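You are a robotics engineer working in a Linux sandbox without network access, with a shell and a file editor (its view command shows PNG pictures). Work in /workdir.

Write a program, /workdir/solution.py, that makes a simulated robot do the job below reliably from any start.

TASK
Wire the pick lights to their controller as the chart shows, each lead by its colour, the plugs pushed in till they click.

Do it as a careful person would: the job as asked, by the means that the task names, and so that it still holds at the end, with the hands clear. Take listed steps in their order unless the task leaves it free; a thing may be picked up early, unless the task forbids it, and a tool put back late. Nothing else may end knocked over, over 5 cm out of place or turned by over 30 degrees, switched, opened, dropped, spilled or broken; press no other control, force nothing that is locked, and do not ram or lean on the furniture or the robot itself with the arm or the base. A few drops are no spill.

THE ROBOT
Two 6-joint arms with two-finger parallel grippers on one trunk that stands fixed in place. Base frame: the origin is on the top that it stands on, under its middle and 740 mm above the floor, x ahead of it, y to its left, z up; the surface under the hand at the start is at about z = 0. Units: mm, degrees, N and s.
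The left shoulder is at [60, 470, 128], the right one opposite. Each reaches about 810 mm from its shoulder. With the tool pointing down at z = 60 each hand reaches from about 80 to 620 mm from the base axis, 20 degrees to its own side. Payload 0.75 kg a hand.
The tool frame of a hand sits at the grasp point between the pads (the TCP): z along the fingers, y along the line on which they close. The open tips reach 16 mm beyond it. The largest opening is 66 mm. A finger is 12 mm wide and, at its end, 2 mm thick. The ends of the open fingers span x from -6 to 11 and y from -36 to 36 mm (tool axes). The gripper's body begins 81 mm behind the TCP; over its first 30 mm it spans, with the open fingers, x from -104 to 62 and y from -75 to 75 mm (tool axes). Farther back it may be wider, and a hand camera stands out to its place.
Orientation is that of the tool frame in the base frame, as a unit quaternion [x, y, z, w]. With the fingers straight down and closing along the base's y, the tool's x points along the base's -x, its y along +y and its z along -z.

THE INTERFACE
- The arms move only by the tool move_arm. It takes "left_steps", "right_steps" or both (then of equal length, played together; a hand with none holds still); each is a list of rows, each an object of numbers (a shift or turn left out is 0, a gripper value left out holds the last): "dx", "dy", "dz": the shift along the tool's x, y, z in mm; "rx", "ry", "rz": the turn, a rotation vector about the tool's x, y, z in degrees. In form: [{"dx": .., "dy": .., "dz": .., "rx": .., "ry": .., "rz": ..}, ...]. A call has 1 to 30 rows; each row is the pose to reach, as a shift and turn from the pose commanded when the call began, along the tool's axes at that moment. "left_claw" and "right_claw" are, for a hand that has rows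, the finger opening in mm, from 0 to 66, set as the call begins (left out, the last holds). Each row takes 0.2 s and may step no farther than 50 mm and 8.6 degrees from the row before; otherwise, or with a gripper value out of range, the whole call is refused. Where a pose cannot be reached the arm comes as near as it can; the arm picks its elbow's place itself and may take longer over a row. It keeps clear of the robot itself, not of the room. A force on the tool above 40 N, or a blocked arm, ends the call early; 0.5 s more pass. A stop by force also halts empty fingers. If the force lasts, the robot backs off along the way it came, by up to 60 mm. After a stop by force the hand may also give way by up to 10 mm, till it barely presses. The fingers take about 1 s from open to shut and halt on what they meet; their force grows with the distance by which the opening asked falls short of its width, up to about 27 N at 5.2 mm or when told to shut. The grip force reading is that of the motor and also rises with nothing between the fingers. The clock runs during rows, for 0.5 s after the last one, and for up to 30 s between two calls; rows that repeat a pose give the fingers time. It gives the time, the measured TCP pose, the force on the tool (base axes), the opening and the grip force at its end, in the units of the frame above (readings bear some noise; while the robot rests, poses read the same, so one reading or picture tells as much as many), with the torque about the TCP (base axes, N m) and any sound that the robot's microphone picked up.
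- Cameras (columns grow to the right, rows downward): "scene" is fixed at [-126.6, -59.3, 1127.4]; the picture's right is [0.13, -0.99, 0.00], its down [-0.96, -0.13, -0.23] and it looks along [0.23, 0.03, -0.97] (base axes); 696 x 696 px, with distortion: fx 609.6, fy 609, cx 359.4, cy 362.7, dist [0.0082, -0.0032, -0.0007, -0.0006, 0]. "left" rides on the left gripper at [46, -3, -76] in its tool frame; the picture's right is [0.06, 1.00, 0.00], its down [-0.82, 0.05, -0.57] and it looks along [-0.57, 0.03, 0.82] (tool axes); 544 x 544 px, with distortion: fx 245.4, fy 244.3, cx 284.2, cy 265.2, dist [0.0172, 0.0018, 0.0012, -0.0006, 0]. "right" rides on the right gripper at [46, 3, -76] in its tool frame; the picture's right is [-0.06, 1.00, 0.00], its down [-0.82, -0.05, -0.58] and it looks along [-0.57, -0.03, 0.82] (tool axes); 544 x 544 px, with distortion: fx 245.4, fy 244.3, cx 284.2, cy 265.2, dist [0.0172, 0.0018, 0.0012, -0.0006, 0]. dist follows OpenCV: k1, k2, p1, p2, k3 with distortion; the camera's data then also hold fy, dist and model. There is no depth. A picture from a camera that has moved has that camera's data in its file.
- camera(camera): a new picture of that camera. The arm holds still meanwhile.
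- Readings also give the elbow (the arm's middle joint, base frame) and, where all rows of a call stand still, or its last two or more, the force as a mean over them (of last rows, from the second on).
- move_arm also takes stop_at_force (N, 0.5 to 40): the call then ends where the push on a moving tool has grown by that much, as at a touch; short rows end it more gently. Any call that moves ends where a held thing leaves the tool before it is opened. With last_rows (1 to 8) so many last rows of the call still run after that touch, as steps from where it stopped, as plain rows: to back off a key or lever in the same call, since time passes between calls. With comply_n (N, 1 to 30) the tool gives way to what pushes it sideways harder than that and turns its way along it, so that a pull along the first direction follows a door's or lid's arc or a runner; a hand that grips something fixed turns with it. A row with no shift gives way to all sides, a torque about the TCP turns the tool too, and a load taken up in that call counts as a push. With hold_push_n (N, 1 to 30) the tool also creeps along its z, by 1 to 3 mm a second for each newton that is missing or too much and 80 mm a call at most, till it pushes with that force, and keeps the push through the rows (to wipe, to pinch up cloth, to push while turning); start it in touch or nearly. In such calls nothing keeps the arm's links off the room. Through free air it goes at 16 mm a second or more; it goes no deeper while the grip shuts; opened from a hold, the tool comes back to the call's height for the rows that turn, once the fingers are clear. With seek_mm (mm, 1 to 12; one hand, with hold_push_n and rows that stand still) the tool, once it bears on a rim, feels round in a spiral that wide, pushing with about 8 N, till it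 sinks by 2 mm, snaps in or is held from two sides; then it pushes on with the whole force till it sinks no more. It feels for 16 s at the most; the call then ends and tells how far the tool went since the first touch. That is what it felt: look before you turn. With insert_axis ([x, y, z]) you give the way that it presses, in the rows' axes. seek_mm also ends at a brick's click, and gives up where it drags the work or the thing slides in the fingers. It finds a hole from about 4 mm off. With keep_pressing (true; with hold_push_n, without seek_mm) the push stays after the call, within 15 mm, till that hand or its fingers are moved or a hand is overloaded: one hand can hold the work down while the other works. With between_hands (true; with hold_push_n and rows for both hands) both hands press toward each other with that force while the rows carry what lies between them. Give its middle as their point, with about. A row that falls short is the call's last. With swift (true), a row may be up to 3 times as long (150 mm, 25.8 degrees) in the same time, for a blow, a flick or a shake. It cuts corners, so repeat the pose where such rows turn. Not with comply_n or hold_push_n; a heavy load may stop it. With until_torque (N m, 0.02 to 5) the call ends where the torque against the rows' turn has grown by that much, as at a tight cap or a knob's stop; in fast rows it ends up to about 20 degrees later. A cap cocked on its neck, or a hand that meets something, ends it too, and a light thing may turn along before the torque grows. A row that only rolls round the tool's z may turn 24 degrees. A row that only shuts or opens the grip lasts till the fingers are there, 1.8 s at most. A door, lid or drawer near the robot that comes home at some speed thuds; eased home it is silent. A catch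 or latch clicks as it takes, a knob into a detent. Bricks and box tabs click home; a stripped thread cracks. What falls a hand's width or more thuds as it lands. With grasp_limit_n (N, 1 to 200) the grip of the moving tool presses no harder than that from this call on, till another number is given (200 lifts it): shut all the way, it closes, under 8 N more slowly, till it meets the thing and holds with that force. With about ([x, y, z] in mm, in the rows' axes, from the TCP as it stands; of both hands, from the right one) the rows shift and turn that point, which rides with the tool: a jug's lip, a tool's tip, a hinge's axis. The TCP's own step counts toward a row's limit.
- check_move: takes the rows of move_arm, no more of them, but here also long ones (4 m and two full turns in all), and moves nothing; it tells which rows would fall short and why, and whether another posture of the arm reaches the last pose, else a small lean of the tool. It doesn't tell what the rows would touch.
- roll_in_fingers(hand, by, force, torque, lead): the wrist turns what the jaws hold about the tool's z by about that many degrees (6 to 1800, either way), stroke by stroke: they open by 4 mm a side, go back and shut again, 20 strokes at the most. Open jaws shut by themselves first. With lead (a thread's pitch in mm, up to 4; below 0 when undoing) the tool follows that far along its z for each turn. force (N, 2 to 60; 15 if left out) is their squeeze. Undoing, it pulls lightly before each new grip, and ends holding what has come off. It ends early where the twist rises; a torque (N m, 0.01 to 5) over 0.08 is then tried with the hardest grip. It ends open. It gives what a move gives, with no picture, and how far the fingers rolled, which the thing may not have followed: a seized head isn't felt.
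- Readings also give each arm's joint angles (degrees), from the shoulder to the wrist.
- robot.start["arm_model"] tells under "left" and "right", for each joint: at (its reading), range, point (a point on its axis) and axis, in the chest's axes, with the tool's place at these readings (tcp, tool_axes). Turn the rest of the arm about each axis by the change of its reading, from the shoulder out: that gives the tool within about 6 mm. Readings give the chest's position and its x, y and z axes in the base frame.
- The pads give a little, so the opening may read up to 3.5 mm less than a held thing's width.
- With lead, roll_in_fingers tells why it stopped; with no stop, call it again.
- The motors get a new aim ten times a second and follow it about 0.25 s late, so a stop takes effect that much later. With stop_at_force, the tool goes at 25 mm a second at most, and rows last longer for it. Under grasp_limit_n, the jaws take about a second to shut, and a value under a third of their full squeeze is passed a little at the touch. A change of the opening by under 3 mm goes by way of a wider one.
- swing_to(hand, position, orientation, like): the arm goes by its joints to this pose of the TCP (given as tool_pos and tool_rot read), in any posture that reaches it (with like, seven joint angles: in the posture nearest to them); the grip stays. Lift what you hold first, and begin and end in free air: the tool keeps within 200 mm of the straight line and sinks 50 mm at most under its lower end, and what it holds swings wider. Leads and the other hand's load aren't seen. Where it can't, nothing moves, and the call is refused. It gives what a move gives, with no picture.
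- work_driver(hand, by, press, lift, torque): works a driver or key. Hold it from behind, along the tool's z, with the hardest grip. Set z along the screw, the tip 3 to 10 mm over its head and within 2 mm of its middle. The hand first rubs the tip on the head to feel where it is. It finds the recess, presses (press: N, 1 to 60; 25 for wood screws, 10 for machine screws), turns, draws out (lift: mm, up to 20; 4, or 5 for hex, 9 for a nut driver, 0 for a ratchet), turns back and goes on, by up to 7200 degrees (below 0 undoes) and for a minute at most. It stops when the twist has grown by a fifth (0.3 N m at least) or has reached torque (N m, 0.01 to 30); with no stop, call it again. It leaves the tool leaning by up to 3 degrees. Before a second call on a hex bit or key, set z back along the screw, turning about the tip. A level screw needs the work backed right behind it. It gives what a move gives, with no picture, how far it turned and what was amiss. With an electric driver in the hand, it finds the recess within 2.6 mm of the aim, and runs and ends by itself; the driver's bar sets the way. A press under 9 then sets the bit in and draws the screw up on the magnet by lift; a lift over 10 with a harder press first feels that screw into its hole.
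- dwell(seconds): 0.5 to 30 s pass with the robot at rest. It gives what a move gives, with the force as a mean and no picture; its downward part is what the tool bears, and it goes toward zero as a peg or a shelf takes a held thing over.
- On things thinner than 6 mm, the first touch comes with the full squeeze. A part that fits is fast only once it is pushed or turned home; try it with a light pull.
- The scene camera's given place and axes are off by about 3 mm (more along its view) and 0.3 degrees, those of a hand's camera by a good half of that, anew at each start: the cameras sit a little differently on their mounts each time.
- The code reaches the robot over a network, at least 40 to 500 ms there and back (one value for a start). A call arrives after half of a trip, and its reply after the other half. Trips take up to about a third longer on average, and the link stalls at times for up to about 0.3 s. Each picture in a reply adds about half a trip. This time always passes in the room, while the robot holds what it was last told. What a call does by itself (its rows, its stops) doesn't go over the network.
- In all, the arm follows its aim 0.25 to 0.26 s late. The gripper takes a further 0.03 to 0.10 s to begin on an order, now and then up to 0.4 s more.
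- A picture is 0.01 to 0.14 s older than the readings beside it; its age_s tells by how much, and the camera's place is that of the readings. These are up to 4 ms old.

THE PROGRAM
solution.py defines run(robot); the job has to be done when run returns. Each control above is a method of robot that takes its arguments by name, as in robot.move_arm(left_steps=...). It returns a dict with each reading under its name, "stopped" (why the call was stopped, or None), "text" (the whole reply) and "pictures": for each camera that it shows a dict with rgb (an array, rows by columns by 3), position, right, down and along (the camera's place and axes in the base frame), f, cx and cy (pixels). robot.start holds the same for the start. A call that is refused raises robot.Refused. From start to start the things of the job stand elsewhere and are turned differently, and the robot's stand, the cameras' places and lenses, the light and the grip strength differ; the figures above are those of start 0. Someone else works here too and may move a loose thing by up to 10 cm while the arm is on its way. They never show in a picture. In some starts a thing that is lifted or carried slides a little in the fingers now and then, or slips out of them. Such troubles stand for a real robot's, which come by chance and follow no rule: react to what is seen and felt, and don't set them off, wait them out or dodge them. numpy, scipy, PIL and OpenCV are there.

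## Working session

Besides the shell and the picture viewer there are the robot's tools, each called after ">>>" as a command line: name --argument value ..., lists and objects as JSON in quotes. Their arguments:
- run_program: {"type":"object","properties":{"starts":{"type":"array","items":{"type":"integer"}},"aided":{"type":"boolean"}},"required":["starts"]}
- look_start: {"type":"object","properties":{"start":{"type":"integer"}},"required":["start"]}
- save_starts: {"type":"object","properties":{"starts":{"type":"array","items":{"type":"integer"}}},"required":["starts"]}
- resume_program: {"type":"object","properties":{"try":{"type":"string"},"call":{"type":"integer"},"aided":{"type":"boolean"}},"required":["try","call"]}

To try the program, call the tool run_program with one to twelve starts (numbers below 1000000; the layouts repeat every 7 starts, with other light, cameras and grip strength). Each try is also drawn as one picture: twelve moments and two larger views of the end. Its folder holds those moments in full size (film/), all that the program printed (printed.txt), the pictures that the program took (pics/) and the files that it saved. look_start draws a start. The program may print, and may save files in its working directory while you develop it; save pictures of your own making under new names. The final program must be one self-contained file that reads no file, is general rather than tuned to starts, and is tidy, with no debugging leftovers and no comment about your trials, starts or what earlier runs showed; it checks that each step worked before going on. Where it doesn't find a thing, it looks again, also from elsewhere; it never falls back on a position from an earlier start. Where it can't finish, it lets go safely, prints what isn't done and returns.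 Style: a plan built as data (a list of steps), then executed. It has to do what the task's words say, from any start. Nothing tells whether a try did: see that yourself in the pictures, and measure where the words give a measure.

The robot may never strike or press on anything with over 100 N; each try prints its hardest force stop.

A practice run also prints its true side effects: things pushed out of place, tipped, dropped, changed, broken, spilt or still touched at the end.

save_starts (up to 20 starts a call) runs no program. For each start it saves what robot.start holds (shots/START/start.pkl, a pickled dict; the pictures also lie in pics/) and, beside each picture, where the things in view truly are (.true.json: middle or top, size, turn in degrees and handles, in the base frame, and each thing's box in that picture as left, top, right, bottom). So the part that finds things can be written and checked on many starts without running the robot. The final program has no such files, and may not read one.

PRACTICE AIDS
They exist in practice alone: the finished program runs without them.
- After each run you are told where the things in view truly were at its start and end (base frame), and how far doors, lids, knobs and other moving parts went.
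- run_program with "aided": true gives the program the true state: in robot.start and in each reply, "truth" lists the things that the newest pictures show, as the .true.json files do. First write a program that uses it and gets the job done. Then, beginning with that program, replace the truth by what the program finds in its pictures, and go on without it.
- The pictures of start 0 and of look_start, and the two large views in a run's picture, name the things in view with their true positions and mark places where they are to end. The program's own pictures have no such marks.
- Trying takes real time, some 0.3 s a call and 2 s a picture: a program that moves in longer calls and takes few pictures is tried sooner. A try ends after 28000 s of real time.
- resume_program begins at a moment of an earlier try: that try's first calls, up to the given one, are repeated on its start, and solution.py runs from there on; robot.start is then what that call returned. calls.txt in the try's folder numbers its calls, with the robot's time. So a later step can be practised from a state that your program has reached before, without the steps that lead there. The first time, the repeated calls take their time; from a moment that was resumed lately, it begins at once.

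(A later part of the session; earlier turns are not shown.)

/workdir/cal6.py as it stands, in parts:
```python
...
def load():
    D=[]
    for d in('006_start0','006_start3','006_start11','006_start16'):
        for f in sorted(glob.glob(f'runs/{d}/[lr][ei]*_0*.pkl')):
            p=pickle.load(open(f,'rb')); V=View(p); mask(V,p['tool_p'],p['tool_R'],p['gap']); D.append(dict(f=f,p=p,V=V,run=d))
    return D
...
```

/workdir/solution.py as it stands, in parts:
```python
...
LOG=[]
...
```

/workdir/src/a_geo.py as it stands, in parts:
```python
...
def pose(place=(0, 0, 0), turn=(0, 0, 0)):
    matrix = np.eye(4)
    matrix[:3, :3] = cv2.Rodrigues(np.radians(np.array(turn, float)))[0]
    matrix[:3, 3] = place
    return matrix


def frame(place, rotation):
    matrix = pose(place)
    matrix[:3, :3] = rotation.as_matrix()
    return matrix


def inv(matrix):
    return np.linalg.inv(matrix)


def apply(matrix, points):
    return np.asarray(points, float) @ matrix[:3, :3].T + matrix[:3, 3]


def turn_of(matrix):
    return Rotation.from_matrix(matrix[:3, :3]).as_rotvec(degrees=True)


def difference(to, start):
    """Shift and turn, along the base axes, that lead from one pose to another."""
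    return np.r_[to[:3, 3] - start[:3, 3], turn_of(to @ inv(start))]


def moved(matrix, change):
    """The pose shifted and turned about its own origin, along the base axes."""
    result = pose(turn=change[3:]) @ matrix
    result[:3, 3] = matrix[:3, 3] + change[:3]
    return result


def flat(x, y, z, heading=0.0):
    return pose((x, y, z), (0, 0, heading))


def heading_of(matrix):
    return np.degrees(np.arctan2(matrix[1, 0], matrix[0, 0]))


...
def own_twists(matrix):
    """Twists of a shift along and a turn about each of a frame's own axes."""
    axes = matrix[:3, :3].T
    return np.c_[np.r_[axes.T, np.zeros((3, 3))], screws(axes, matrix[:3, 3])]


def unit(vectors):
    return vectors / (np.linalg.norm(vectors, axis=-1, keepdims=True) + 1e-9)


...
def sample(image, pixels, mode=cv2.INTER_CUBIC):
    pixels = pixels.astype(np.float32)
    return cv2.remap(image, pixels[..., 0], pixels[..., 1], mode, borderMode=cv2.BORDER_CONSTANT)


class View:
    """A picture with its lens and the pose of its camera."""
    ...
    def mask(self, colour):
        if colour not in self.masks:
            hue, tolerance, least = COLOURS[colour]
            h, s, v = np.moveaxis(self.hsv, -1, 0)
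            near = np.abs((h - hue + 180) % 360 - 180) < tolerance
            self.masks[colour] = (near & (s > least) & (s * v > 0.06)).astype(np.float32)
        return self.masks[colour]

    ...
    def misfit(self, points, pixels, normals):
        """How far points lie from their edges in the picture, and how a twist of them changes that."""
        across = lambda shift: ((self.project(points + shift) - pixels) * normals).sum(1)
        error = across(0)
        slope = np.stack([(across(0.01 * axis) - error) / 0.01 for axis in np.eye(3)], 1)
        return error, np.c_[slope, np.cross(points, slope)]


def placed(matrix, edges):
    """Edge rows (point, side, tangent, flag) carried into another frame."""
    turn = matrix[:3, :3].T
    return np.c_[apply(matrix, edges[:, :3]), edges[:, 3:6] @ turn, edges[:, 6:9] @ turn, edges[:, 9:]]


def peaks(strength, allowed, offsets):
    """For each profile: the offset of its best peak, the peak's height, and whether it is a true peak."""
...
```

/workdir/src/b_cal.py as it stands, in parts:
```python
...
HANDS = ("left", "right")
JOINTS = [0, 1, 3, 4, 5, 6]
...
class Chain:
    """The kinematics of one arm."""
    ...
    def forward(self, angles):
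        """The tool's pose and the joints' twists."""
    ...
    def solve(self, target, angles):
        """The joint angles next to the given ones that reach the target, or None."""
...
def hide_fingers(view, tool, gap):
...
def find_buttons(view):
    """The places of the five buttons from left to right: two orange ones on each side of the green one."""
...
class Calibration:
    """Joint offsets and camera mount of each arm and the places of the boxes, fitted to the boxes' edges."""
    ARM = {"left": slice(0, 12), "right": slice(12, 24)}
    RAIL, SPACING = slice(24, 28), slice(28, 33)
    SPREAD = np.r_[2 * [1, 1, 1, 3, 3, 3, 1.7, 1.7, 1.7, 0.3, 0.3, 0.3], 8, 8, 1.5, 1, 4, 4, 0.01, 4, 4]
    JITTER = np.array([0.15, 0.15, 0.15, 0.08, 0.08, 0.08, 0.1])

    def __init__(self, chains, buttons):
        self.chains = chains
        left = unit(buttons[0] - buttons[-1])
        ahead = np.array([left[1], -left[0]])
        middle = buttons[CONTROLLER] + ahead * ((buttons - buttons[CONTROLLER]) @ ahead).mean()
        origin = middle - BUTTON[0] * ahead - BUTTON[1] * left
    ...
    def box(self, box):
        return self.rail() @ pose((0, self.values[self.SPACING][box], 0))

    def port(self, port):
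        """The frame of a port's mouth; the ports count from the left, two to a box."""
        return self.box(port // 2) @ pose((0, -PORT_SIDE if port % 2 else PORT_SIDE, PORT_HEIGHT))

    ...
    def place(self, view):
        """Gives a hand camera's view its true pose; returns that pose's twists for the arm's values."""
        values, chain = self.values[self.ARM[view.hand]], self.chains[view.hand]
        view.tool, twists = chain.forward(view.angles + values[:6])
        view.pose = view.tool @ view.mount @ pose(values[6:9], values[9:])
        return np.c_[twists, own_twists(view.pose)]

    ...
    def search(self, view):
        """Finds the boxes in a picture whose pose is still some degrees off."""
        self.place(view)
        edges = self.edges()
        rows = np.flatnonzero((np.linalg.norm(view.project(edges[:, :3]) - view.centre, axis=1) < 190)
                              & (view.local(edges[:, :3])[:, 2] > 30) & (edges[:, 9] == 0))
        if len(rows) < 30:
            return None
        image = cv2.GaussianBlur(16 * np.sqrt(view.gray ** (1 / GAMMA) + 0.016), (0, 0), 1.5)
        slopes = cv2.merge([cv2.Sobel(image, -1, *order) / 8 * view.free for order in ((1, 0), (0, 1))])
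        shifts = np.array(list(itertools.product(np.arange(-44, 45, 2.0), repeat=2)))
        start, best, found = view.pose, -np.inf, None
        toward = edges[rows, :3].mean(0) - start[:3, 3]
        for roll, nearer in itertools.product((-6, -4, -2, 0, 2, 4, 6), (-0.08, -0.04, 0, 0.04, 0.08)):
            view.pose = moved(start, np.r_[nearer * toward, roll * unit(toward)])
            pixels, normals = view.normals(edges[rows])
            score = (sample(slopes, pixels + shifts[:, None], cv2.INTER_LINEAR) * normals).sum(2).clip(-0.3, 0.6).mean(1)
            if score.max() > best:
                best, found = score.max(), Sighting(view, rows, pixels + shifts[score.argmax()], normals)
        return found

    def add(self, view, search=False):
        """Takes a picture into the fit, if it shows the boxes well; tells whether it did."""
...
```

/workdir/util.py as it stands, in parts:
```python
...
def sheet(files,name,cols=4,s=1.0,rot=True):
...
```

```bash
cd /workdir && sed -i 's/np.arange(-44, 45, 2.0)/np.arange(-66, 67, 2.0)/; s/0.3, 0.3, 0.3\], 8, 8, 1.5, 1, 4, 4, 0.01, 4, 4\]/0.3, 0.3, 0.3], 15, 15, 1.5, 1, 4, 4, 0.01, 4, 4]/' src/b_cal.py
cat > src/c_plug.py <<'E'
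# ---------------------------------------------------------------- plugs

# A plug's frame lies in the middle of its coloured body; x points to the nose, z to the side with the tab.
BODY, BODY_ROUNDING = np.array([13.85, 7.9, 6.5]), 1.8
NOSE, BOOT, BOOT_RADII = 13.0, 10.0, (4.8, 3.35)
TIP = BODY[0] + NOSE


def plug_outline(plug, eye):
    """Edge rows of the outline that a plug's body and boot show to an eye."""
    eye, core, rows = apply(inv(plug), eye), BODY - BODY_ROUNDING, []
    for axis, count in ((0, 12), (1, 7), (2, 4)):
        along, others = np.eye(3)[axis], [i for i in range(3) if i != axis]
        for signs in itertools.product((-1, 1), repeat=2):
            corner = np.zeros(3)
            corner[others] = signs
            out = unit(np.cross(along, corner * core - eye))
            out *= np.sign(out @ corner)
            if (out * corner >= 0).all():
                rows += [np.r_[(corner + t * along) * core + BODY_ROUNDING * out, out, along]
                         for t in np.linspace(-0.92, 0.92, count)]
    for sign, t in itertools.product((-1, 1), np.linspace(0.35, 0.95, 5)):
        out = sign * unit(np.cross((1, 0, 0), eye))
        rows.append(np.r_[(-BODY[0] - BOOT * t, 0, 0) + out * np.interp(t, (0, 1), BOOT_RADII), out, 1, 0, 0])
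    return placed(plug, np.array(rows))


def trace_plug(view, colour, plug, reach):
    """Where the picture has the edge of that colour, across each point of the plug's outline."""
    edges = plug_outline(plug, view.pose[:3, 3])
    pixels, normals = view.normals(edges)
    offsets = np.arange(-reach - 2.5, reach + 2.6, 0.5)
    line = (pixels[:, None] + normals[:, None] * offsets[:, None]).clip(-9, 9999)
    inside, light = sample(view.mask(colour), line, cv2.INTER_LINEAR), sample(view.light, line)
    strength = np.linalg.norm(light[:, 6:-4] - light[:, 4:-6], axis=2)
    offset, _, good = peaks(strength, inside[:, :-10] - inside[:, 10:] > 0.6, offsets[5:-5])
    good &= (pixels.min(1) > 5) & (pixels.max(1) < min(view.gray.shape) - 6)
    return edges[good, :3], (pixels + normals * offset[:, None])[good], normals[good], len(edges)


Fit = namedtuple("Fit", "pose share spread")


def fit_plug(views, colour, guess, spread, reaches=(8, 6, 4, 3, 2, 2), start=None):
    """Fits a plug's pose to its outlines; spread says how sure the guess is, along its own axes."""
    plug, prior = guess if start is None else start, np.diag(np.array(spread, float) ** -2)
    for reach in reaches:
        traces = [trace_plug(view, colour, plug, reach) for view in views]
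        errors, slopes = zip(*(view.misfit(*trace[:3]) for view, trace in zip(views, traces)))
        error, slope = np.concatenate(errors), np.vstack(slopes) @ own_twists(plug)
        away, rest = difference(inv(guess) @ plug, np.eye(4)), error
        for _ in range(3):
            weights = 1 / (1 + (rest / (0.25 * reach)) ** 2) / 0.4 ** 2
            information = slope.T * weights @ slope + prior
            change = -np.linalg.solve(information, slope.T * weights @ error + prior @ away)
            rest = error + slope @ change
        plug = plug @ pose(change[:3], change[3:])
    share = (np.abs(rest) < 0.7).sum() / sum(trace[3] for trace in traces)
    return Fit(plug, share, np.sqrt(np.diag(np.linalg.inv(information))))


E
cat > src/d_arm.py <<'E'
# ---------------------------------------------------------------- moving an arm

# Friction holds each joint back by about this much from where it is told to go.
JOINT_LAG = np.array([0.2, 0.6, 0.47, 0.2, 0.25, 0.22])
ROW_KEYS = ("dx", "dy", "dz", "rx", "ry", "rz")


def hand_pose(place, heading=0.0, lean=0.0, roll=0.0):
    """The tool pointing down, its camera facing along the heading and its fingers leaning that way."""
    return flat(*place, heading) @ pose(turn=(roll, 0, 0)) @ pose(turn=(0, 180 - lean, 0))


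class Arm:
    """Moves one arm in true poses, making up for its joint offsets and its friction."""

    def __init__(self, robot, hand, chain):
        self.robot, self.hand, self.chain = robot, hand, chain
        self.calibration = None
        self.read(robot.start)
        self.lead = np.zeros(6)
        self.exact = self.reading.copy()

    def read(self, reply):
        value = lambda name: np.array(reply[f"{self.hand}_{name}"], float)
        self.reading = frame(value("tool_pos"), Rotation.from_quat(value("tool_rot")))
        self.angles = self.chain.solve(self.reading, value("joint angles")[JOINTS])
        self.force, self.gap = value("wrist_force"), float(value("finger_gap"))
        self.reply = reply

    @property
    def offsets(self):
        return self.calibration.offsets(self.hand) if self.calibration else np.zeros(6)

    @property
    def tool(self):
        return self.chain.forward(self.angles + self.offsets)[0]

    def go(self, *targets, step=30.0, claw=None, hold=0, tag='', **options):
        """Moves in straight lines through the given poses, in one call."""
        here, path = self.tool, []
        for target in targets:
            change = difference(target, here)
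            count = int(np.ceil(max(1e-3, np.linalg.norm(change[:3]) / step, np.linalg.norm(change[3:]) / 7)))
            path += [moved(here, change * i / count) for i in range(1, count + 1)]
            here = target
        began = self.angles
        origin = inv(self.chain.forward(began + self.lead)[0])
        angles, turned, lead, rows = began, began, self.lead, []
        for target in path:
            angles = self.chain.solve(target, angles + self.offsets) - self.offsets
            moving = np.abs(angles - turned) > 0.04
            lead = np.where(moving, np.sign(angles - turned) * JOINT_LAG, lead)
            turned = np.where(moving, angles, turned)
            row = origin @ self.chain.forward(angles + lead)[0]
            rows.append(dict(zip(ROW_KEYS, map(float, np.r_[row[:3, 3], turn_of(row)]))))
        options[self.hand + "_steps"] = rows + rows[-1:] * hold
        if claw is not None:
            options[self.hand + "_claw"] = claw
        self.read(self.robot.move_arm(**options))
        tracked, travel = angles + lead - self.angles, np.abs(self.angles - began)
        self.exact = self.exact @ row
        self.lead = np.where((travel > 5) | bool(self.reply["stopped"]), lead,
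                             np.where(travel > 0.12, (tracked + lead) / 2, tracked))
        note(self, tag, here, lead, began, rows, options)

    def look(self):
        view = View(self.robot.camera(camera=self.hand)["pictures"][self.hand])
        view.hand, view.angles, view.gap = self.hand, self.angles, self.gap
        view.mount = inv(self.reading) @ view.read_pose
        hide_fingers(view, self.reading, self.gap)
        if self.calibration:
            self.calibration.place(view)
        keep(view)
        return view


E
cat > src/dev.py <<'E'
import pickle, time
np.set_printoptions(precision=1,suppress=True,linewidth=200)
OUT=open('log.txt','w'); LOG=[]; NV=[0]
def say(*a): print(*a,file=OUT,flush=True)
def note(s,tag,target,lead,began,rows,options):
    r=s.reply
    extra=[l for l in r['text'].split('\n') if not l.startswith(('left_','right_','chest','time_s','left joints','right joints'))]
    ex=s.chain.solve(s.exact,s.angles)
    LOG.append(dict(hand=s.hand,tag=tag,target=target,tool=s.tool,lead=lead,began=began,angles=s.angles,exact=ex,rows=rows,used=s.lead,reply={k:v for k,v in r.items() if k not in('pictures','truth')}))
    say('%.0f'%r['time_s'],s.hand,tag,'to',target[:3,3],'err',difference(s.tool,target),'F',s.force,'gap',s.gap,*[e[:400] for e in extra])
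def keep(v):
    pickle.dump({k:getattr(v,k) for k in('rgb','pose','read_pose','focal','centre','dist','hand','angles','gap','mount','tool') if hasattr(v,k)},open('v%03d.pkl'%NV[0],'wb')); v.n=NV[0]; say('   view',NV[0]); NV[0]+=1
def show(T): return np.r_[T[:3,3],Rotation.from_matrix(T[:3,:3]).as_euler('xyz',degrees=True)]
E
cat > src/exp1.py <<'E'
def setup(robot,hands=HANDS):
    chains={h:Chain(robot.start,h) for h in HANDS}; A={h:Arm(robot,h,chains[h]) for h in HANDS}
    for h,sg in(('left',1),('right',-1)): A[h].go(hand_pose((170,sg*420,250)),tag='aside')
    C=Calibration(chains,find_buttons(View(robot.camera(camera='scene')['pictures']['scene'])))
    for h,sg in(('left',1),('right',-1)):
        a=A[h]; a.calibration=C; boxes=[0,1,2] if sg>0 else [4,3,2]; ok=0
        if h not in hands: continue
        for b,(x,y,z),yaw,lean,roll in ((0,(-85,0,120),0,5,0),(0,(-65,-40,65),25,25,-12),(1,(-75,60,70),-28,0,14),(1,(-50,0,55),0,15,0),(2,(-75,55,75),-25,20,-14),(2,(-60,0,60),0,10,0),(2,(-75,-25,70),22,0,0)):
            T=C.box(boxes[b])@hand_pose((x,y*sg,z),yaw*sg,lean,roll*sg)
            a.go(T,tag='survey'); v=a.look(); g=C.add(v,search=ok<2); ok+=g; say('   fit',g)
        a.go(hand_pose((170,sg*100,130)),hand_pose((170,sg*380,200)),tag='aside')
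        say(h,C.values[C.ARM[h]],np.sqrt(np.diag(np.linalg.inv(C.information)))[C.ARM[h]])
    say('rail',C.values[24:])
    return A,C
def truth_plugs(robot,colour):
    T=robot.camera(camera='scene')['truth']
    return sorted([(t['centre'],t['yaw']+90,t['tilt']) for t in T if t['name']==colour+' plug'],key=lambda t:-t[0][1])
def grip_pose(plug,lean=15,back=3,z=19.8):
    g=flat(plug[0,3],plug[1,3],0,heading_of(plug))@hand_pose((-back,0,z),0,lean); return g
def up(T,z): return pose((0,0,z))@T
def pick(robot,a,C,colour,c,yaw):
    z0=C.values[26]; plug=flat(c[0],c[1],z0+6.5,yaw)@pose((-1.5,0,0))
    a.go(up(grip_pose(plug),90),up(grip_pose(plug),30),claw=34,tag='hover'); v=a.look()
    f=fit_plug([v],colour,plug,(5,5,.7,2,2,5),(16,12,8,6,4,3,2,2)); say('   table',show(f.pose),f.share,f.spread)
    a.go(up(grip_pose(f.pose),z0+8),step=10,tag='near'); v1=a.look()
    f=fit_plug([v,v1],colour,f.pose,(5,5,.7,2,2,5)); say('   table',show(f.pose),f.share,f.spread)
    a.go(up(grip_pose(f.pose),z0),step=4,tag='down')
    a.go(a.tool,claw=0,hold=6,tag='grip'); v=a.look()
    f=fit_plug([v],colour,f.pose,(3,3,.3,1,1,3)); say('   gripped',show(f.pose),f.share,f.spread); held=inv(a.tool)@f.pose; say('   held',show(held))
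    g=fit_plug([v],colour,f.pose,(3,3,3,2,5,3)); say('   free',show(g.pose),g.share,g.spread)
    a.go(up(a.tool,25),step=15,tag='lift')
    return held
def inhand(a,colour,held):
    v=a.look(); g=fit_plug([v],colour,a.tool@held,(3,3,3,2,5,3)); say('   inhand diff',show(inv(a.tool@held)@g.pose),g.share,g.spread); return v
def run(robot):
    try:
        A,C=setup(robot)
        a=A['left']
        for k,port in((0,1),(1,2)):
            c,yaw,_=truth_plugs(robot,'green')[k]; say(c,yaw)
            held=pick(robot,a,C,'green',c,yaw); inhand(a,'green',held)
            P=C.port(port); at=lambda d,y=0,z=0:P@pose((d-TIP,y,z))@inv(held)
            a.go(at(-45),at(-18),step=25,tag='front'); v=inhand(a,'green',held); say('   port fit',C.add(v),show(inv(P)@C.port(port))); P=C.port(port)
            for d in(-8,-4,-2): a.go(at(d),step=2,tag='app')
            inhand(a,'green',held)
            for d in(2,6,10,13,16,19,23):
                a.go(at(d),step=2,tag='in %d'%d); say('   tip',show(inv(P)@a.tool@held@pose((TIP,0,0)))); a.lead=LOG[-1]['lead']+np.clip(a.chain.solve(at(d),a.angles)-a.offsets-a.angles,-9,9)
                if 'click' in a.reply['text']: break
            inhand(a,'green',held)
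            a.go(a.tool,tag='relax')
            a.go(pose((-6,0,0))@a.tool,step=2,tag='pull'); say('   tip',show(inv(P)@a.tool@held@pose((TIP,0,0)))); a.lead=LOG[-1]['lead']+a.chain.solve(LOG[-1]['target'],a.angles)-a.offsets-a.angles
            a.go(a.tool,tag='relax')
            a.go(a.tool,claw=34,hold=3,tag='open')
            a.go(pose((-10,0,30))@a.tool,step=15,tag='away'); v=a.look()
            g=fit_plug([v],'green',P@pose((-BODY[0],0,0)),(5,2,2,3,3,3)); say('   seated',show(inv(P)@g.pose@pose((BODY[0],0,0))),g.share,g.spread)
            a.go(pose((-30,0,30))@a.tool,step=15,tag='away')
        # pictures of the left gripper
        r=A['right']; r.go(hand_pose((170,-120,150),75,30),tag='viewer')
        for yaw,gap in((0,34),(45,34),(90,34),(90,66),(90,15),(135,34),(-45,34),(-90,34)):
            a.go(hand_pose((190,50,150),yaw*-1 if abs(yaw)<=90 else -100),claw=gap,hold=2,tag='pose'); v=r.look(); pickle.dump((a.tool,a.gap),open('g%03d.pkl'%v.n,'wb'))
    finally:
        pickle.dump(LOG,open('log.pkl','wb'))
E
cat > build.sh <<'E'
cd /workdir/src; cat a_geo.py b_cal.py c_plug.py d_arm.py dev.py "$@" > ../solution.py; python3 -m py_compile ../solution.py
E
sh build.sh exp1.py
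```

```text
(no output)
```

>>> run_program --starts '[0]' --aided true

```text
start 0: the program ran to its end; ended at 161 s after 112 calls; force stops 0; side effects: none; picture: runs/007_start0/film.png
truly, at the start (base frame, mm): red lead middle [108.0, -5.0, 3.0]; red plug middle [208.0, -21.0, 7.0], turned -125.0 degrees; red plug middle [156.0, -95.0, 7.0], turned -125.0 degrees; green lead middle [88.0, 129.0, 3.0]; green plug middle [196.0, 131.0, 7.0], turned -125.0 degrees; green plug middle [145.0, 57.0, 7.0], turned -125.0 degrees; blue lead middle [-29.0, 234.0, 3.0]; blue plug middle [69.0, 261.0, 7.0], turned -101.0 degrees; blue plug middle [51.0, 173.0, 7.0], turned -101.0 degrees; yellow lead middle [-12.0, -167.0, 3.0]; yellow plug middle [89.0, -150.0, 7.0], turned -106.0 degrees; yellow plug middle [63.0, -236.0, 7.0], turned -106.0 degrees; clip box middle [180.0, 600.0, 9.0], turned -95.0 degrees; wiring chart middle [434.0, -16.0, 131.0], turned -87.0 degrees; soap box middle [50.0, 600.0, 9.0], turned -86.0 degrees
truly, at the end (base frame, mm): red lead middle [108.0, -5.0, 3.0]; red plug middle [208.0, -21.0, 7.0], turned -125.0 degrees; red plug middle [156.0, -95.0, 7.0], turned -125.0 degrees; green lead middle [137.0, 199.0, 18.0]; green plug middle [221.0, 274.0, 34.0], turned -90.0 degrees; green plug middle [216.0, 166.0, 33.0], turned -90.0 degrees; blue lead middle [-29.0, 234.0, 3.0]; blue plug middle [69.0, 261.0, 7.0], turned -101.0 degrees; blue plug middle [52.0, 173.0, 7.0], turned -100.0 degrees; yellow lead middle [-12.0, -167.0, 3.0]; yellow plug middle [89.0, -150.0, 7.0], turned -106.0 degrees; yellow plug middle [63.0, -236.0, 7.0], turned -106.0 degrees; wiring chart middle [434.0, -16.0, 131.0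], turned -87.0 degrees
truly, parts that move: teal mailer right inner wall turns from 90 (shut) to 0 (open) degrees: 0 at the start, 0 to 0 on the way, 0 at the end
```

```bash
cd /workdir && grep -v "^   view" runs/007_start0/log.txt | cut -c1-260
```

```text
2 left aside to [170. 420. 250.] err [-1.5 -0.3  0.3 -0.1 -0.6 -0.2] F [ 1.3 -0.7  2.3] gap 65.9
4 right aside to [ 170. -420.  250.] err [-1.  -1.5  0.7  0.3 -0.8  0.2] F [2.2 0.2 1.5] gap 66.0
7 left survey to [156.  296.9 120. ] err [ 1.6  4.9 -2.5  1.1  0.4  0.5] F [-0.2 -1.2  2.7] gap 65.9
   fit True
10 left survey to [178.2 256.6  64.9] err [ 0.9 -2.1 -0.4 -0.1 -0.6  0. ] F [-0.2  0.6  3.3] gap 65.9
   fit True
14 left survey to [169.8 195.5  69.4] err [ 1.3  0.5  1.1  0.1  0.1 -0.2] F [-1.6  3.7 -0.9] gap 65.9
   fit True
16 left survey to [191.9 138.4  53.7] err [-1.1  0.2 -0.5  0.   0.   0.2] F [-1.1  2.9  1.5] gap 65.9
   fit True
18 left survey to [166.2  23.5  73.3] err [-2.3  0.5 -0.9  0.6 -0.1 -0.2] F [-1.   4.8  1.2] gap 65.9
   fit True
21 left survey to [181.  -31.3  58.2] err [ 0.3 -1.4 -0.3 -0.2 -0.  -0.2] F [-1.8  6.4 -1.2] gap 65.9
   fit True
23 left survey to [165.3 -55.8  68.1] err [ 0.9 -1.4 -0.5  0.2 -0.  -0.3] F [-1.6  9.8 -0.9] gap 65.9
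   fit True
28 left aside to [170. 380. 200.] err [-6.3  1.8 -2.4 -1.2  0.   0.2] F [ 2.  -1.1  1.4] gap 65.9
left [-0.  -0.1  0.2  0.3 -2.  -0.4  2.2  0.3 -3.3 -0.2  0.2  0. ] [0.6 0.1 0.2 0.1 0.2 0.3 0.4 0.5 0.5 0.1 0.2 0.2]
29 right survey to [ 154.8 -360.9  118.2] err [ 10.  -46.7  93.1  -0.3   3.4  -1.6] F [ 1.1 -2.  -3.3] gap 66.0 the right upper arm leant on something, up to 32 N hardest press of base, trunk or arm so far: 32 N stops so far: 1 stopped in row 4 (right hand): t
   fit True
31 right survey to [ 176.  -323.    63.3] err [   6.8 -100.   135.5  -10.9   22.3   18.6] F [ 3.6 -5.3 -2.7] gap 66.0 the right upper arm leant on something, up to 47 N hardest press of base, trunk or arm so far: 46 N stops so far: 2 stopped in row 3 (right ha
   fit False
34 right survey to [ 166.  -262.    68.3] err [  18.9 -157.1  121.8    9.6   -5.   -35.2] F [ 0.6  0.8 -1.7] gap 66.0 the right upper arm leant on something, up to 28 N hardest press of base, trunk or arm so far: 46 N stops so far: 3 stopped in row 3 (right ha
   fit True
36 right survey to [ 190.2 -202.9   53.2] err [  -2.9 -210.6  127.5   -4.5    8.8  -12.5] F [ 1.5  2.2 -0.8] gap 66.0 the right upper arm leant on something, up to 35 N hardest press of base, trunk or arm so far: 46 N stops so far: 4 stopped in row 3 (right ha
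   fit True
38 right survey to [165.  -85.8  73.2] err [  24.7 -322.5  103.1  -19.6   11.4  -39.1] F [ 2.3  0.2 -1. ] gap 66.0 the right upper arm leant on something, up to 45 N hardest press of base, trunk or arm so far: 46 N stops so far: 5 stopped in row 3 (right hand)
   fit True
39 right survey to [180.1 -30.9  58.2] err [  11.1 -365.6  112.7   -3.4    3.4  -18.2] F [ 1.7  1.7 -0.6] gap 66.0 the right upper arm leant on something, up to 21 N hardest press of base, trunk or arm so far: 46 N stops so far: 6 stopped in row 3 (right hand)
   fit True
44 right survey to [165.   -5.9  68.2] err [-0.1 -2.8 -1.1 -0.8 -0.2 -0.2] F [-1.1 -5.9 -0.9] gap 66.0 the right upper arm leant on something, up to 7 N hardest press of base, trunk or arm so far: 46 N stops so far: 6
   fit True
48 right aside to [ 170. -380.  200.] err [ -3.1  33.8 -15.    0.4   0.4  -0.1] F [-0.8 -3.  -1.9] gap 66.0 the right upper arm leant on something, up to 13 N hardest press of base, trunk or arm so far: 46 N stops so far: 7 stopped in row 14 (right hand): the 
right [ 0.8  0.5  0.2 -4.3  0.  -0.8  0.4 -0.   0.3 -0.4 -0.3 -0.2] [0.1 0.1 0.3 0.2 0.3 0.3 0.9 1.2 1.4 0.2 0.2 0.3]
rail [ 238.8  -31.5   -1.7   -0.3  330.1  170.     0.  -171.6 -331.9]
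[196.0, 131.0, 7.0] -35.0
52 left hover to [192.3 133.6  49.8] err [-0.6  1.4 -2.6  0.5  0.3 -0. ] F [ 0.1 -1.3  2.3] gap 33.9 hardest press of base, trunk or arm so far: 46 N stops so far: 7
   table [200.4 129.9   4.3   0.1   1.4 -35. ] 0.7857142857142857 [0.3 0.1 0.4 0.9 1.1 0.3]
54 left near to [197.9 131.6  26.1] err [ 2.1 -1.   0.8  0.2  0.   0.4] F [-0.9 -0.3  3.6] gap 33.9 hardest press of base, trunk or arm so far: 46 N stops so far: 7
   table [200.5 130.    4.5   0.1   1.7 -35.6] 0.5892857142857143 [0.2 0.1 0.3 0.7 0.9 0.2]
55 left down to [198.1 131.7  18.1] err [ 0.8 -1.8  1.1  0.1 -0.2 -0.5] F [ 0.  -0.6  1.9] gap 33.9 hardest press of base, trunk or arm so far: 46 N stops so far: 7
58 left grip to [198.9 129.9  19.2] err [-0.1 -0.1 -0.8 -0.   0.   0. ] F [ 0.9 -0.8  5. ] gap 15.2 hardest press of base, trunk or arm so far: 46 N stops so far: 7
   gripped [199.7 129.5   4.5  -0.    1.8 -36.1] 0.5178571428571429 [0.2 0.1 0.2 0.6 0.6 0.2]
   held [  2.7   0.3  13.6 179.8 -16.9 180. ]
   free [199.5 129.6   4.9  -0.3   2.2 -36.3] 0.5357142857142857 [0.3 0.1 0.3 0.7 0.9 0.2]
60 left lift to [198.8 129.8  43.4] err [-0.7 -1.  -0.6 -0.1 -0.1  0.4] F [ 0.8 -0.3 -4.5] gap 15.2 hardest press of base, trunk or arm so far: 46 N stops so far: 7
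   inhand diff [ 0.  -0.2  0.8  1.  -1.   0.4] 0.7321428571428571 [0.2 0.1 0.3 0.7 0.9 0.2]
63 left front to [194.1 272.5  46.1] err [ 2.5 -1.9  0.2 -0.2 -0.  -0. ] F [-1.7  2.7  0.7] gap 15.2 hardest press of base, trunk or arm so far: 46 N stops so far: 7
   inhand diff [-0.3 -0.2  0.8  0.5 -1.1  0.4] 0.7142857142857143 [0.2 0.1 0.3 0.8 1.  0.2]
   port fit True [-0.1 -0.1 -0.   0.   0.   0. ]
65 left app to [204.  272.4  46.1] err [-1.7 -0.4 -0.2 -0.2  0.1  0.4] F [-1.5  1.  -1.1] gap 15.2 hardest press of base, trunk or arm so far: 46 N stops so far: 7
66 left app to [208.  272.3  46.1] err [ 0.4 -0.1  0.4 -0.3  0.1 -0.3] F [-3.1  2.9  0.4] gap 15.2 hardest press of base, trunk or arm so far: 46 N stops so far: 7
68 left app to [210.  272.3  46.1] err [-0.4  0.5  0.5 -0.1 -0.   0.1] F [-1.   2.6 -0.8] gap 15.2 hardest press of base, trunk or arm so far: 46 N stops so far: 7
   inhand diff [-0.6 -0.6  0.9 -0.1 -0.8  0.3] 0.6428571428571429 [0.3 0.1 0.3 0.8 0.9 0.2]
70 left in 2 to [214.  272.3  46.1] err [ 0.1  0.4  0.3 -0.2 -0.1 -0.1] F [-3.4  1.4 -0.4] gap 15.3 hardest press of base, trunk or arm so far: 46 N stops so far: 7
   tip [ 2.1  0.3  0.4 -0.2 -0.1 -0.1]
71 left in 6 to [218.  272.3  46.1] err [-2.2 -0.1 -0.2 -0.2  0.4 -0.1] F [-4.8  4.7  3.4] gap 15.2 hardest press of base, trunk or arm so far: 46 N stops so far: 7
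   tip [ 3.7 -0.2 -0.4 -0.2  0.4 -0.1]
72 left in 10 to [222.  272.3  46.1] err [-2.6 -0.   0.1  0.1  0.4  0. ] F [-7.2  5.4  4.9] gap 15.2 hardest press of base, trunk or arm so far: 46 N stops so far: 7
   tip [ 7.3 -0.  -0.1  0.1  0.4  0. ]
74 left in 13 to [225.  272.3  46.1] err [-4.6 -0.1 -0.1  0.2  0.6 -0.1] F [-11.6   5.4   7.7] gap 15.2 hardest press of base, trunk or arm so far: 46 N stops so far: 7
   tip [ 8.2 -0.1 -0.4  0.2  0.6 -0.1]
76 left in 16 to [228.  272.3  46.1] err [-7.  -0.3 -1.1  0.2  1.   0.1] F [-13.1   8.    9.4] gap 15.2 hardest press of base, trunk or arm so far: 46 N stops so far: 7
   tip [ 8.7 -0.2 -1.6  0.2  1.   0.1]
78 left in 19 to [231.  272.2  46.1] err [-9.1 -0.6 -1.7  0.4  1.2 -0.4] F [-16.8   8.4   7.1] gap 15.2 hardest press of base, trunk or arm so far: 46 N stops so far: 7
   tip [ 9.6 -0.7 -2.3  0.3  1.2 -0.4]
80 left in 23 to [235.  272.2  46.1] err [-9.2 -0.4 -1.5  0.3  1.2  0.1] F [-15.6   8.5  10.2] gap 15.2 heard: snap hardest press of base, trunk or arm so far: 46 N stops so far: 7
   tip [13.5 -0.4 -2.1  0.3  1.2  0.1]
   inhand diff [-0.  -0.4  0.7 -0.4 -4.1  0.7] 0.7321428571428571 [0.2 0.1 0.3 0.8 1.  0.2]
81 left relax to [225.8 271.8  44.6] err [ 0.1 -0.  -0.1  0.  -0.   0. ] F [-16.5   8.   11.5] gap 15.2 hardest press of base, trunk or arm so far: 46 N stops so far: 7
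83 left pull to [219.9 271.8  44.5] err [ 4.9  1.6  0.6  0.  -0.3 -0.2] F [ 12.4  -8.5 -12.3] gap 15.2 hardest press of base, trunk or arm so far: 46 N stops so far: 7
   tip [12.6  1.1 -1.4  0.3  0.8 -0.1]
84 left relax to [224.9 273.4  45.1] err [-0.1  0.   0.1 -0.   0.  -0. ] F [ 12.4 -10.7 -12.3] gap 15.2 hardest press of base, trunk or arm so far: 46 N stops so far: 7
86 left open to [224.8 273.4  45.2] err [-0.  -0.3  0.2 -0.1 -0.2  0.2] F [-0.5  1.2 -0.1] gap 33.7 hardest press of base, trunk or arm so far: 46 N stops so far: 7
88 left away to [214.7 273.1  75.4] err [-0.5  0.2  1.5 -0.2  0.3  0.2] F [ 0.4 -0.3 -4. ] gap 33.7 hardest press of base, trunk or arm so far: 46 N stops so far: 7
   seated [-1.   0.2 -1.3 -0.6  1.5 -0. ] 0.7142857142857143 [0.4 0.1 0.5 1.  1.3 0.3]
90 left away to [184.2 273.2 106.9] err [ 0.3 -0.2  1.2 -0.2 -0.1 -0.2] F [ 0.5  0.1 -3.8] gap 33.7 hardest press of base, trunk or arm so far: 46 N stops so far: 7
[163.0, 54.0, 7.0] -65.0
94 left hover to [161.1  58.1  49.8] err [ 0.7  1.9 -4.6  1.  -0.1 -0.1] F [-0.4 -1.7  2.1] gap 33.7 hardest press of base, trunk or arm so far: 46 N stops so far: 7
   table [167.1  53.5   4.7  -0.    0.5 -65.2] 0.7857142857142857 [0.3 0.1 0.3 0.9 1.1 0.3]
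95 left near to [165.9  56.2  26.1] err [-1.6  0.4 -0.7 -0.   0.2 -0. ] F [-1.  -1.   2.5] gap 33.7 hardest press of base, trunk or arm so far: 46 N stops so far: 7
   table [167.   53.4   5.   -0.2   1.3 -65.6] 0.7678571428571429 [0.2 0.  0.2 0.6 0.8 0.2]
97 left down to [165.8  56.2  18.1] err [ 0.2  0.8 -0.3  0.1  0.2 -0.2] F [-1.2  1.7 11. ] gap 33.7 hardest press of base, trunk or arm so far: 46 N stops so far: 7
100 left grip to [166.   56.9  17.8] err [-4.  -2.2  0.  -0.4 -0.2 -0.4] F [-2.3 -0.3  9.7] gap 15.1 hardest press of base, trunk or arm so far: 46 N stops so far: 7
   gripped [164.1  52.2   5.4  -0.6   1.1 -65.2] 0.6607142857142857 [0.2 0.1 0.2 0.6 0.6 0.2]
   held [  0.1   1.   12.8 179.8 -16.3 179. ]
   free [164.   52.7   6.   -0.3   1.9 -65. ] 0.6964285714285714 [0.3 0.1 0.3 0.7 0.8 0.2]
102 left lift to [162.   54.8  42.8] err [ 3.8  0.7 -2.5  0.2  0.1  0.9] F [ 0.5 -0.4 -3.8] gap 15.0 hardest press of base, trunk or arm so far: 46 N stops so far: 7
   inhand diff [-0.5 -0.4  0.1  0.1 -0.3 -0.1] 0.7321428571428571 [0.3 0.1 0.3 0.8 0.9 0.2]
105 left front to [191.4 163.7  44.6] err [-1.6 -0.9  0.1 -0.3  0.1  0.1] F [-1.5  4.   0.8] gap 15.0 hardest press of base, trunk or arm so far: 46 N stops so far: 7
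   inhand diff [-0.2 -1.  -0.3 -0.1  1.1 -0.7] 0.6607142857142857 [0.3 0.1 0.3 0.7 0.9 0.2]
   port fit True [-0.  0. -0.  0.  0.  0.]
108 left app to [201.4 163.6  44.6] err [-0.4 -0.  -0.1 -0.4  0.   0.1] F [-1.   3.8  0.8] gap 15.0 hardest press of base, trunk or arm so far: 46 N stops so far: 7
110 left app to [205.4 163.6  44.6] err [ 0.3  0.9 -0.4  0.1  0.1 -0. ] F [-0.5  5.   0.6] gap 15.0 hardest press of base, trunk or arm so far: 46 N stops so far: 7
110 left app to [207.4 163.6  44.6] err [ 0.2 -1.2  0.6  0.   0.1 -0.2] F [-1.4  3.4  0. ] gap 15.0 hardest press of base, trunk or arm so far: 46 N stops so far: 7
   inhand diff [-0.7 -1.1  0.9  0.5 -0.2 -0.7] 0.6785714285714286 [0.2 0.1 0.3 0.8 0.8 0.2]
112 left in 2 to [211.4 163.6  44.6] err [-0.5  2.1 -1.2  0.4  0.3 -0.1] F [-0.4 -0.7  2.2] gap 15.0 hardest press of base, trunk or arm so far: 46 N stops so far: 7
   tip [ 1.4  2.1 -1.4  0.4  0.3 -0.1]
114 left in 6 to [215.4 163.6  44.6] err [-3.4  0.6 -0.9  0.1  0.5  0.1] F [-4.9  7.2  1.7] gap 15.0 hardest press of base, trunk or arm so far: 46 N stops so far: 7
   tip [ 2.4  0.7 -1.1  0.1  0.5  0.1]
116 left in 10 to [219.4 163.6  44.6] err [-5.9  0.6 -0.9  0.3  0.6  0.6] F [-7.2 10.2  4.7] gap 15.0 hardest press of base, trunk or arm so far: 46 N stops so far: 7
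   tip [ 3.9  1.  -1.2  0.3  0.6  0.6]
117 left in 13 to [222.4 163.5  44.6] err [-6.3  0.5 -0.9  0.1  0.7  0.7] F [-6.6  7.3  2.7] gap 15.0 hardest press of base, trunk or arm so far: 46 N stops so far: 7
   tip [ 6.5  0.9 -1.2  0.1  0.7  0.7]
119 left in 16 to [225.4 163.5  44.6] err [-8.5  0.5 -0.8  0.3  0.9  0.7] F [-9.6 11.1  7.1] gap 15.0 hardest press of base, trunk or arm so far: 46 N stops so far: 7
   tip [ 7.3  0.9 -1.3  0.3  0.9  0.7]
121 left in 19 to [228.4 163.5  44.6] err [-11.    0.4  -0.9   0.4   1.    0.6] F [-10.1   9.1   7.5] gap 15.0 hardest press of base, trunk or arm so far: 46 N stops so far: 7
   tip [ 7.8  0.8 -1.4  0.4  1.   0.6]
124 left in 23 to [232.4 163.5  44.6] err [-14.4   0.   -1.6   0.5   1.3   0.7] F [-13.8  12.8   9.6] gap 15.1 hardest press of base, trunk or arm so far: 46 N stops so far: 7
   tip [ 8.3  0.5 -2.2  0.5  1.3  0.8]
   inhand diff [-0.2 -1.1  0.8  0.4 -2.7  0.1] 0.7321428571428571 [0.2 0.1 0.3 0.9 0.9 0.2]
125 left relax to [218.  163.5  43. ] err [ 0.5 -0.1 -0.1 -0.   0.1  0.1] F [-14.1  12.5   9.8] gap 15.1 hardest press of base, trunk or arm so far: 46 N stops so far: 7
127 left pull to [212.5 163.4  42.9] err [ 5.1  1.4  0.2  0.4 -0.7 -0.3] F [ 7.8 -8.2 -4.8] gap 15.0 hardest press of base, trunk or arm so far: 46 N stops so far: 7
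   tip [ 8.   1.8 -1.8  0.9  0.7  0.6]
128 left relax to [217.6 164.8  43.1] err [-0.8 -0.1  0.2 -0.1  0.2  0.1] F [ 6.1 -6.9 -4.7] gap 15.0 hardest press of base, trunk or arm so far: 46 N stops so far: 7
130 left open to [216.8 164.7  43.3] err [ 0.3 -0.   0.1 -0.  -0.1 -0. ] F [ 0.6 -1.5 -0.3] gap 33.7 hardest press of base, trunk or arm so far: 46 N stops so far: 7
132 left away to [207.1 164.7  73.4] err [0.1 0.7 0.2 0.1 0.3 0.3] F [ 0.4 -0.8 -3.3] gap 33.7 hardest press of base, trunk or arm so far: 46 N stops so far: 7
   seated [-6.1  0.6 -1.5  1.  -1.1  0.4] 0.8035714285714286 [0.3 0.1 0.4 0.9 1.4 0.3]
134 left away to [177.2 165.4 103.6] err [-0.5  0.2 -0.  -0.2  0.2 -0.2] F [ 1.1 -1.  -3.9] gap 33.7 hardest press of base, trunk or arm so far: 46 N stops so far: 7
137 right viewer to [ 170. -120.  150.] err [ 2.   5.3  0.4 -0.2 -0.3  0.2] F [-1.5 -3.6 -0.2] gap 66.0 hardest press of base, trunk or arm so far: 46 N stops so far: 7
139 left pose to [190.  50. 150.] err [ 0.4  1.   1.   0.5 -0.   0.1] F [-1.   5.5 -1.4] gap 33.7 hardest press of base, trunk or arm so far: 46 N stops so far: 7
142 left pose to [190.  50. 150.] err [ 0.   0.1 -3.8  0.   0.1  0.2] F [ 0.9 -6.9  0.8] gap 33.7 hardest press of base, trunk or arm so far: 46 N stops so far: 7
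145 left pose to [190.  50. 150.] err [-1.1 -1.4 -0.9  0.  -0.3 -0.4] F [ 0.  -0.2 -2.8] gap 33.7 hardest press of base, trunk or arm so far: 46 N stops so far: 7
147 left pose to [190.  50. 150.] err [-0.4  0.1 -1.   0.   0.2 -0.1] F [ 1.  -5.2  1.5] gap 66.3 hardest press of base, trunk or arm so far: 46 N stops so far: 7
149 left pose to [190.  50. 150.] err [ 0.2 -0.5  0.9 -0.2  0.1  0.1] F [-0.8  0.4 -3.4] gap 15.0 hardest press of base, trunk or arm so far: 46 N stops so far: 7
151 left pose to [190.  50. 150.] err [-0.6  2.7 -3.2  0.6  0.  -0. ] F [0.7 1.3 1.9] gap 34.2 hardest press of base, trunk or arm so far: 46 N stops so far: 7
157 left pose to [190.  50. 150.] err [ 1.  -3.7  1.  -0.8 -0.3 -0.4] F [ 1.6 -4.5 -0.4] gap 34.2 hardest press of base, trunk or arm so far: 46 N stops so far: 7
160 left pose to [190.  50. 150.] err [-0.6  2.  -2.2  0.5  0.3  0.1] F [ 2.2 -7.1 -0.5] gap 34.2 hardest press of base, trunk or arm so far: 46 N stops so far: 7
```

View /workdir/runs/007_start0/film.png

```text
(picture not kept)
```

```bash
cd /workdir && grep -c leant runs/00*/log.txt; python3 -c "
import pickle,numpy as np
np.set_printoptions(precision=0,suppress=True,linewidth=200)
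L=pickle.load(open('runs/007_start0/log.pkl','rb'))
for l in L[:19]: h=l['hand'];print(h,l['tag'],l['tool'][:3,3],l['reply'][h+'_elbow'],l['reply'][h+'_joint angles'],'leant' in l['reply']['text'])
print(L[10]['reply']['text'][-700:])
for s in (0,3,11,16):
  m,L=pickle.load(open(f'runs/006_start{s}/log.pkl','rb'))
  for h in('left','right'):
    E=np.array([l[4][h+'_elbow'] for l in L if l[0]==h]);print(s,h,E[np.argsort(E[:,0])[:3]].tolist())
"
python3 -c "
from util import *
sheet([f'shots/{i}/pics/000_scene.png' for i in (1,2,3,4,5,6,7,12,13,15,18,19)],'s',4,0.9)"
```

```text
runs/005_start0/log.txt:0
runs/006_start0/log.txt:0
runs/006_start11/log.txt:0
runs/006_start16/log.txt:2
runs/006_start3/log.txt:0
runs/007_start0/log.txt:8
left aside [168. 420. 250.] [-96.3, 543.4, 383.1] [25.1, -45.9, 0.0, 122.3, -0.1, 103.1, 24.9] False
right aside [ 169. -422.  251.] [-103.2, -540.7, 381.4] [24.1, -46.1, 0.0, 122.3, -0.1, 102.9, 23.8] False
left survey [158. 302. 117.] [21.3, 552.9, 420.5] [64.6, -28.5, 0.0, 138.7, -4.9, 69.0, 66.6] False
left survey [179. 255.  64.] [57.9, 481.1, 429.2] [83.3, -13.1, 0.0, 143.9, -36.1, 53.8, 134.3] False
left survey [171. 196.  70.] [80.9, 399.4, 424.1] [74.7, 2.6, 0.0, 120.0, -10.6, 70.0, 51.5] False
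left survey [191. 139.  53.] [81.9, 377.0, 420.1] [76.8, 7.2, 0.0, 118.1, -18.6, 54.7, 88.1] False
left survey [164.  24.  72.] [80.4, 347.5, 407.2] [80.8, 12.9, 0.0, 107.8, -15.0, 40.2, 68.2] False
left survey [181. -33.  58.] [96.7, 252.3, 338.5] [80.1, 35.2, 0.0, 71.2, -10.6, 73.8, 83.3] False
left survey [166. -57.  68.] [108.1, 232.2, 314.6] [78.6, 41.2, 0.0, 57.7, -0.3, 83.2, 100.6] False
left aside [164. 382. 198.] [-70.7, 575.7, 385.0] [38.9, -44.0, 0.0, 131.5, 0.8, 93.7, 39.5] False
right survey [ 165. -408.  211.] [-93.3, -565.6, 373.7] [32.6, -47.2, 0.0, 130.4, -1.1, 95.7, 34.1] True
right survey [ 183. -423.  199.] [-91.2, -569.0, 374.3] [32.7, -47.3, 0.0, 132.8, -3.2, 92.4, 41.2] True
right survey [ 185. -419.  190.] [-84.6, -568.6, 382.4] [34.3, -45.8, 0.0, 133.9, -3.7, 90.9, 44.3] True
right survey [ 187. -414.  181.] [-74.4, -566.5, 386.8] [35.9, -44.5, 0.0, 135.1, -3.9, 88.7, 49.8] True
right survey [ 190. -408.  176.] [-71.7, -568.6, 384.7] [36.7, -43.9, 0.0, 135.6, -3.8, 86.9, 54.5] True
right survey [ 191. -396.  171.] [-59.3, -570.6, 392.7] [39.7, -41.9, 0.0, 135.7, -3.8, 85.3, 60.1] True
right survey [165.  -9.  67.] [101.4, -287.7, 367.1] [76.9, 27.1, 0.0, 81.3, 4.0, 71.8, 101.1] True
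right aside [ 167. -346.  185.] [-31.2, -572.1, 401.6] [47.6, -38.1, 0.0, 130.7, 4.9, 86.7, 49.3] True
left hover [192. 135.  47.] [86.0, 393.5, 424.0] [73.4, 4.3, 0.0, 123.0, -13.9, 44.1, 48.1] False
pos: [164.8, -407.6, 211.3]
right_tool_rot: [0.015, 1.0, -0.003, 0.014]
right_wrist_force: [1.1, -2.0, -3.3]
right_moment: [0.02, -0.15, -0.03]
right_finger_gap: 66.0
right_gripper_force: 0.1
right_joint angles: [32.6, -47.2, 0.0, 130.4, -1.1, 95.7, 34.1]
right_elbow: [-93.3, -565.6, 373.7]
right joints allow a turn about the tool's z of: [140.0, -210.0]
the right upper arm leant on something, up to 32 N
chest position: [-0.1, -0.0, 127.9]
chest axes: [[1.0, 0.0, 0.0], [0.0, 1.0, 0.0], [0.0, 0.0, 1.0]]
hardest press of base, trunk or arm so far: 32 N
stops so far: 1
stopped in row 4 (right hand): the arm was blocked (upper arm on something outside); the commanded pose is now the measured one
0 left [[-14.2, 542.1, 417.8], [8.3, 540.8, 420.7], [10.7, 531.4, 426.1]]
0 right [[-26.4, -560.1, 404.6], [-12.3, -556.1, 413.9], [-11.4, -541.2, 416.0]]
3 left [[-13.5, 539.1, 414.5], [7.1, 539.4, 422.8], [18.6, 531.4, 427.2]]
3 right [[-9.2, -535.5, 415.8], [-5.4, -534.6, 418.6], [-3.2, -561.8, 414.5]]
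11 left [[-12.2, 539.2, 416.8], [-5.7, 540.0, 418.8], [7.6, 531.8, 422.0]]
11 right [[-12.3, -548.9, 415.5], [-8.9, -538.7, 414.8], [7.8, -532.9, 423.1]]
16 left [[-11.0, 539.8, 419.3], [9.2, 531.8, 426.0], [37.8, 519.3, 430.8]]
16 right [[-12.9, -568.8, 408.1], [-7.4, -537.4, 415.7], [4.9, -552.6, 419.9]]
```

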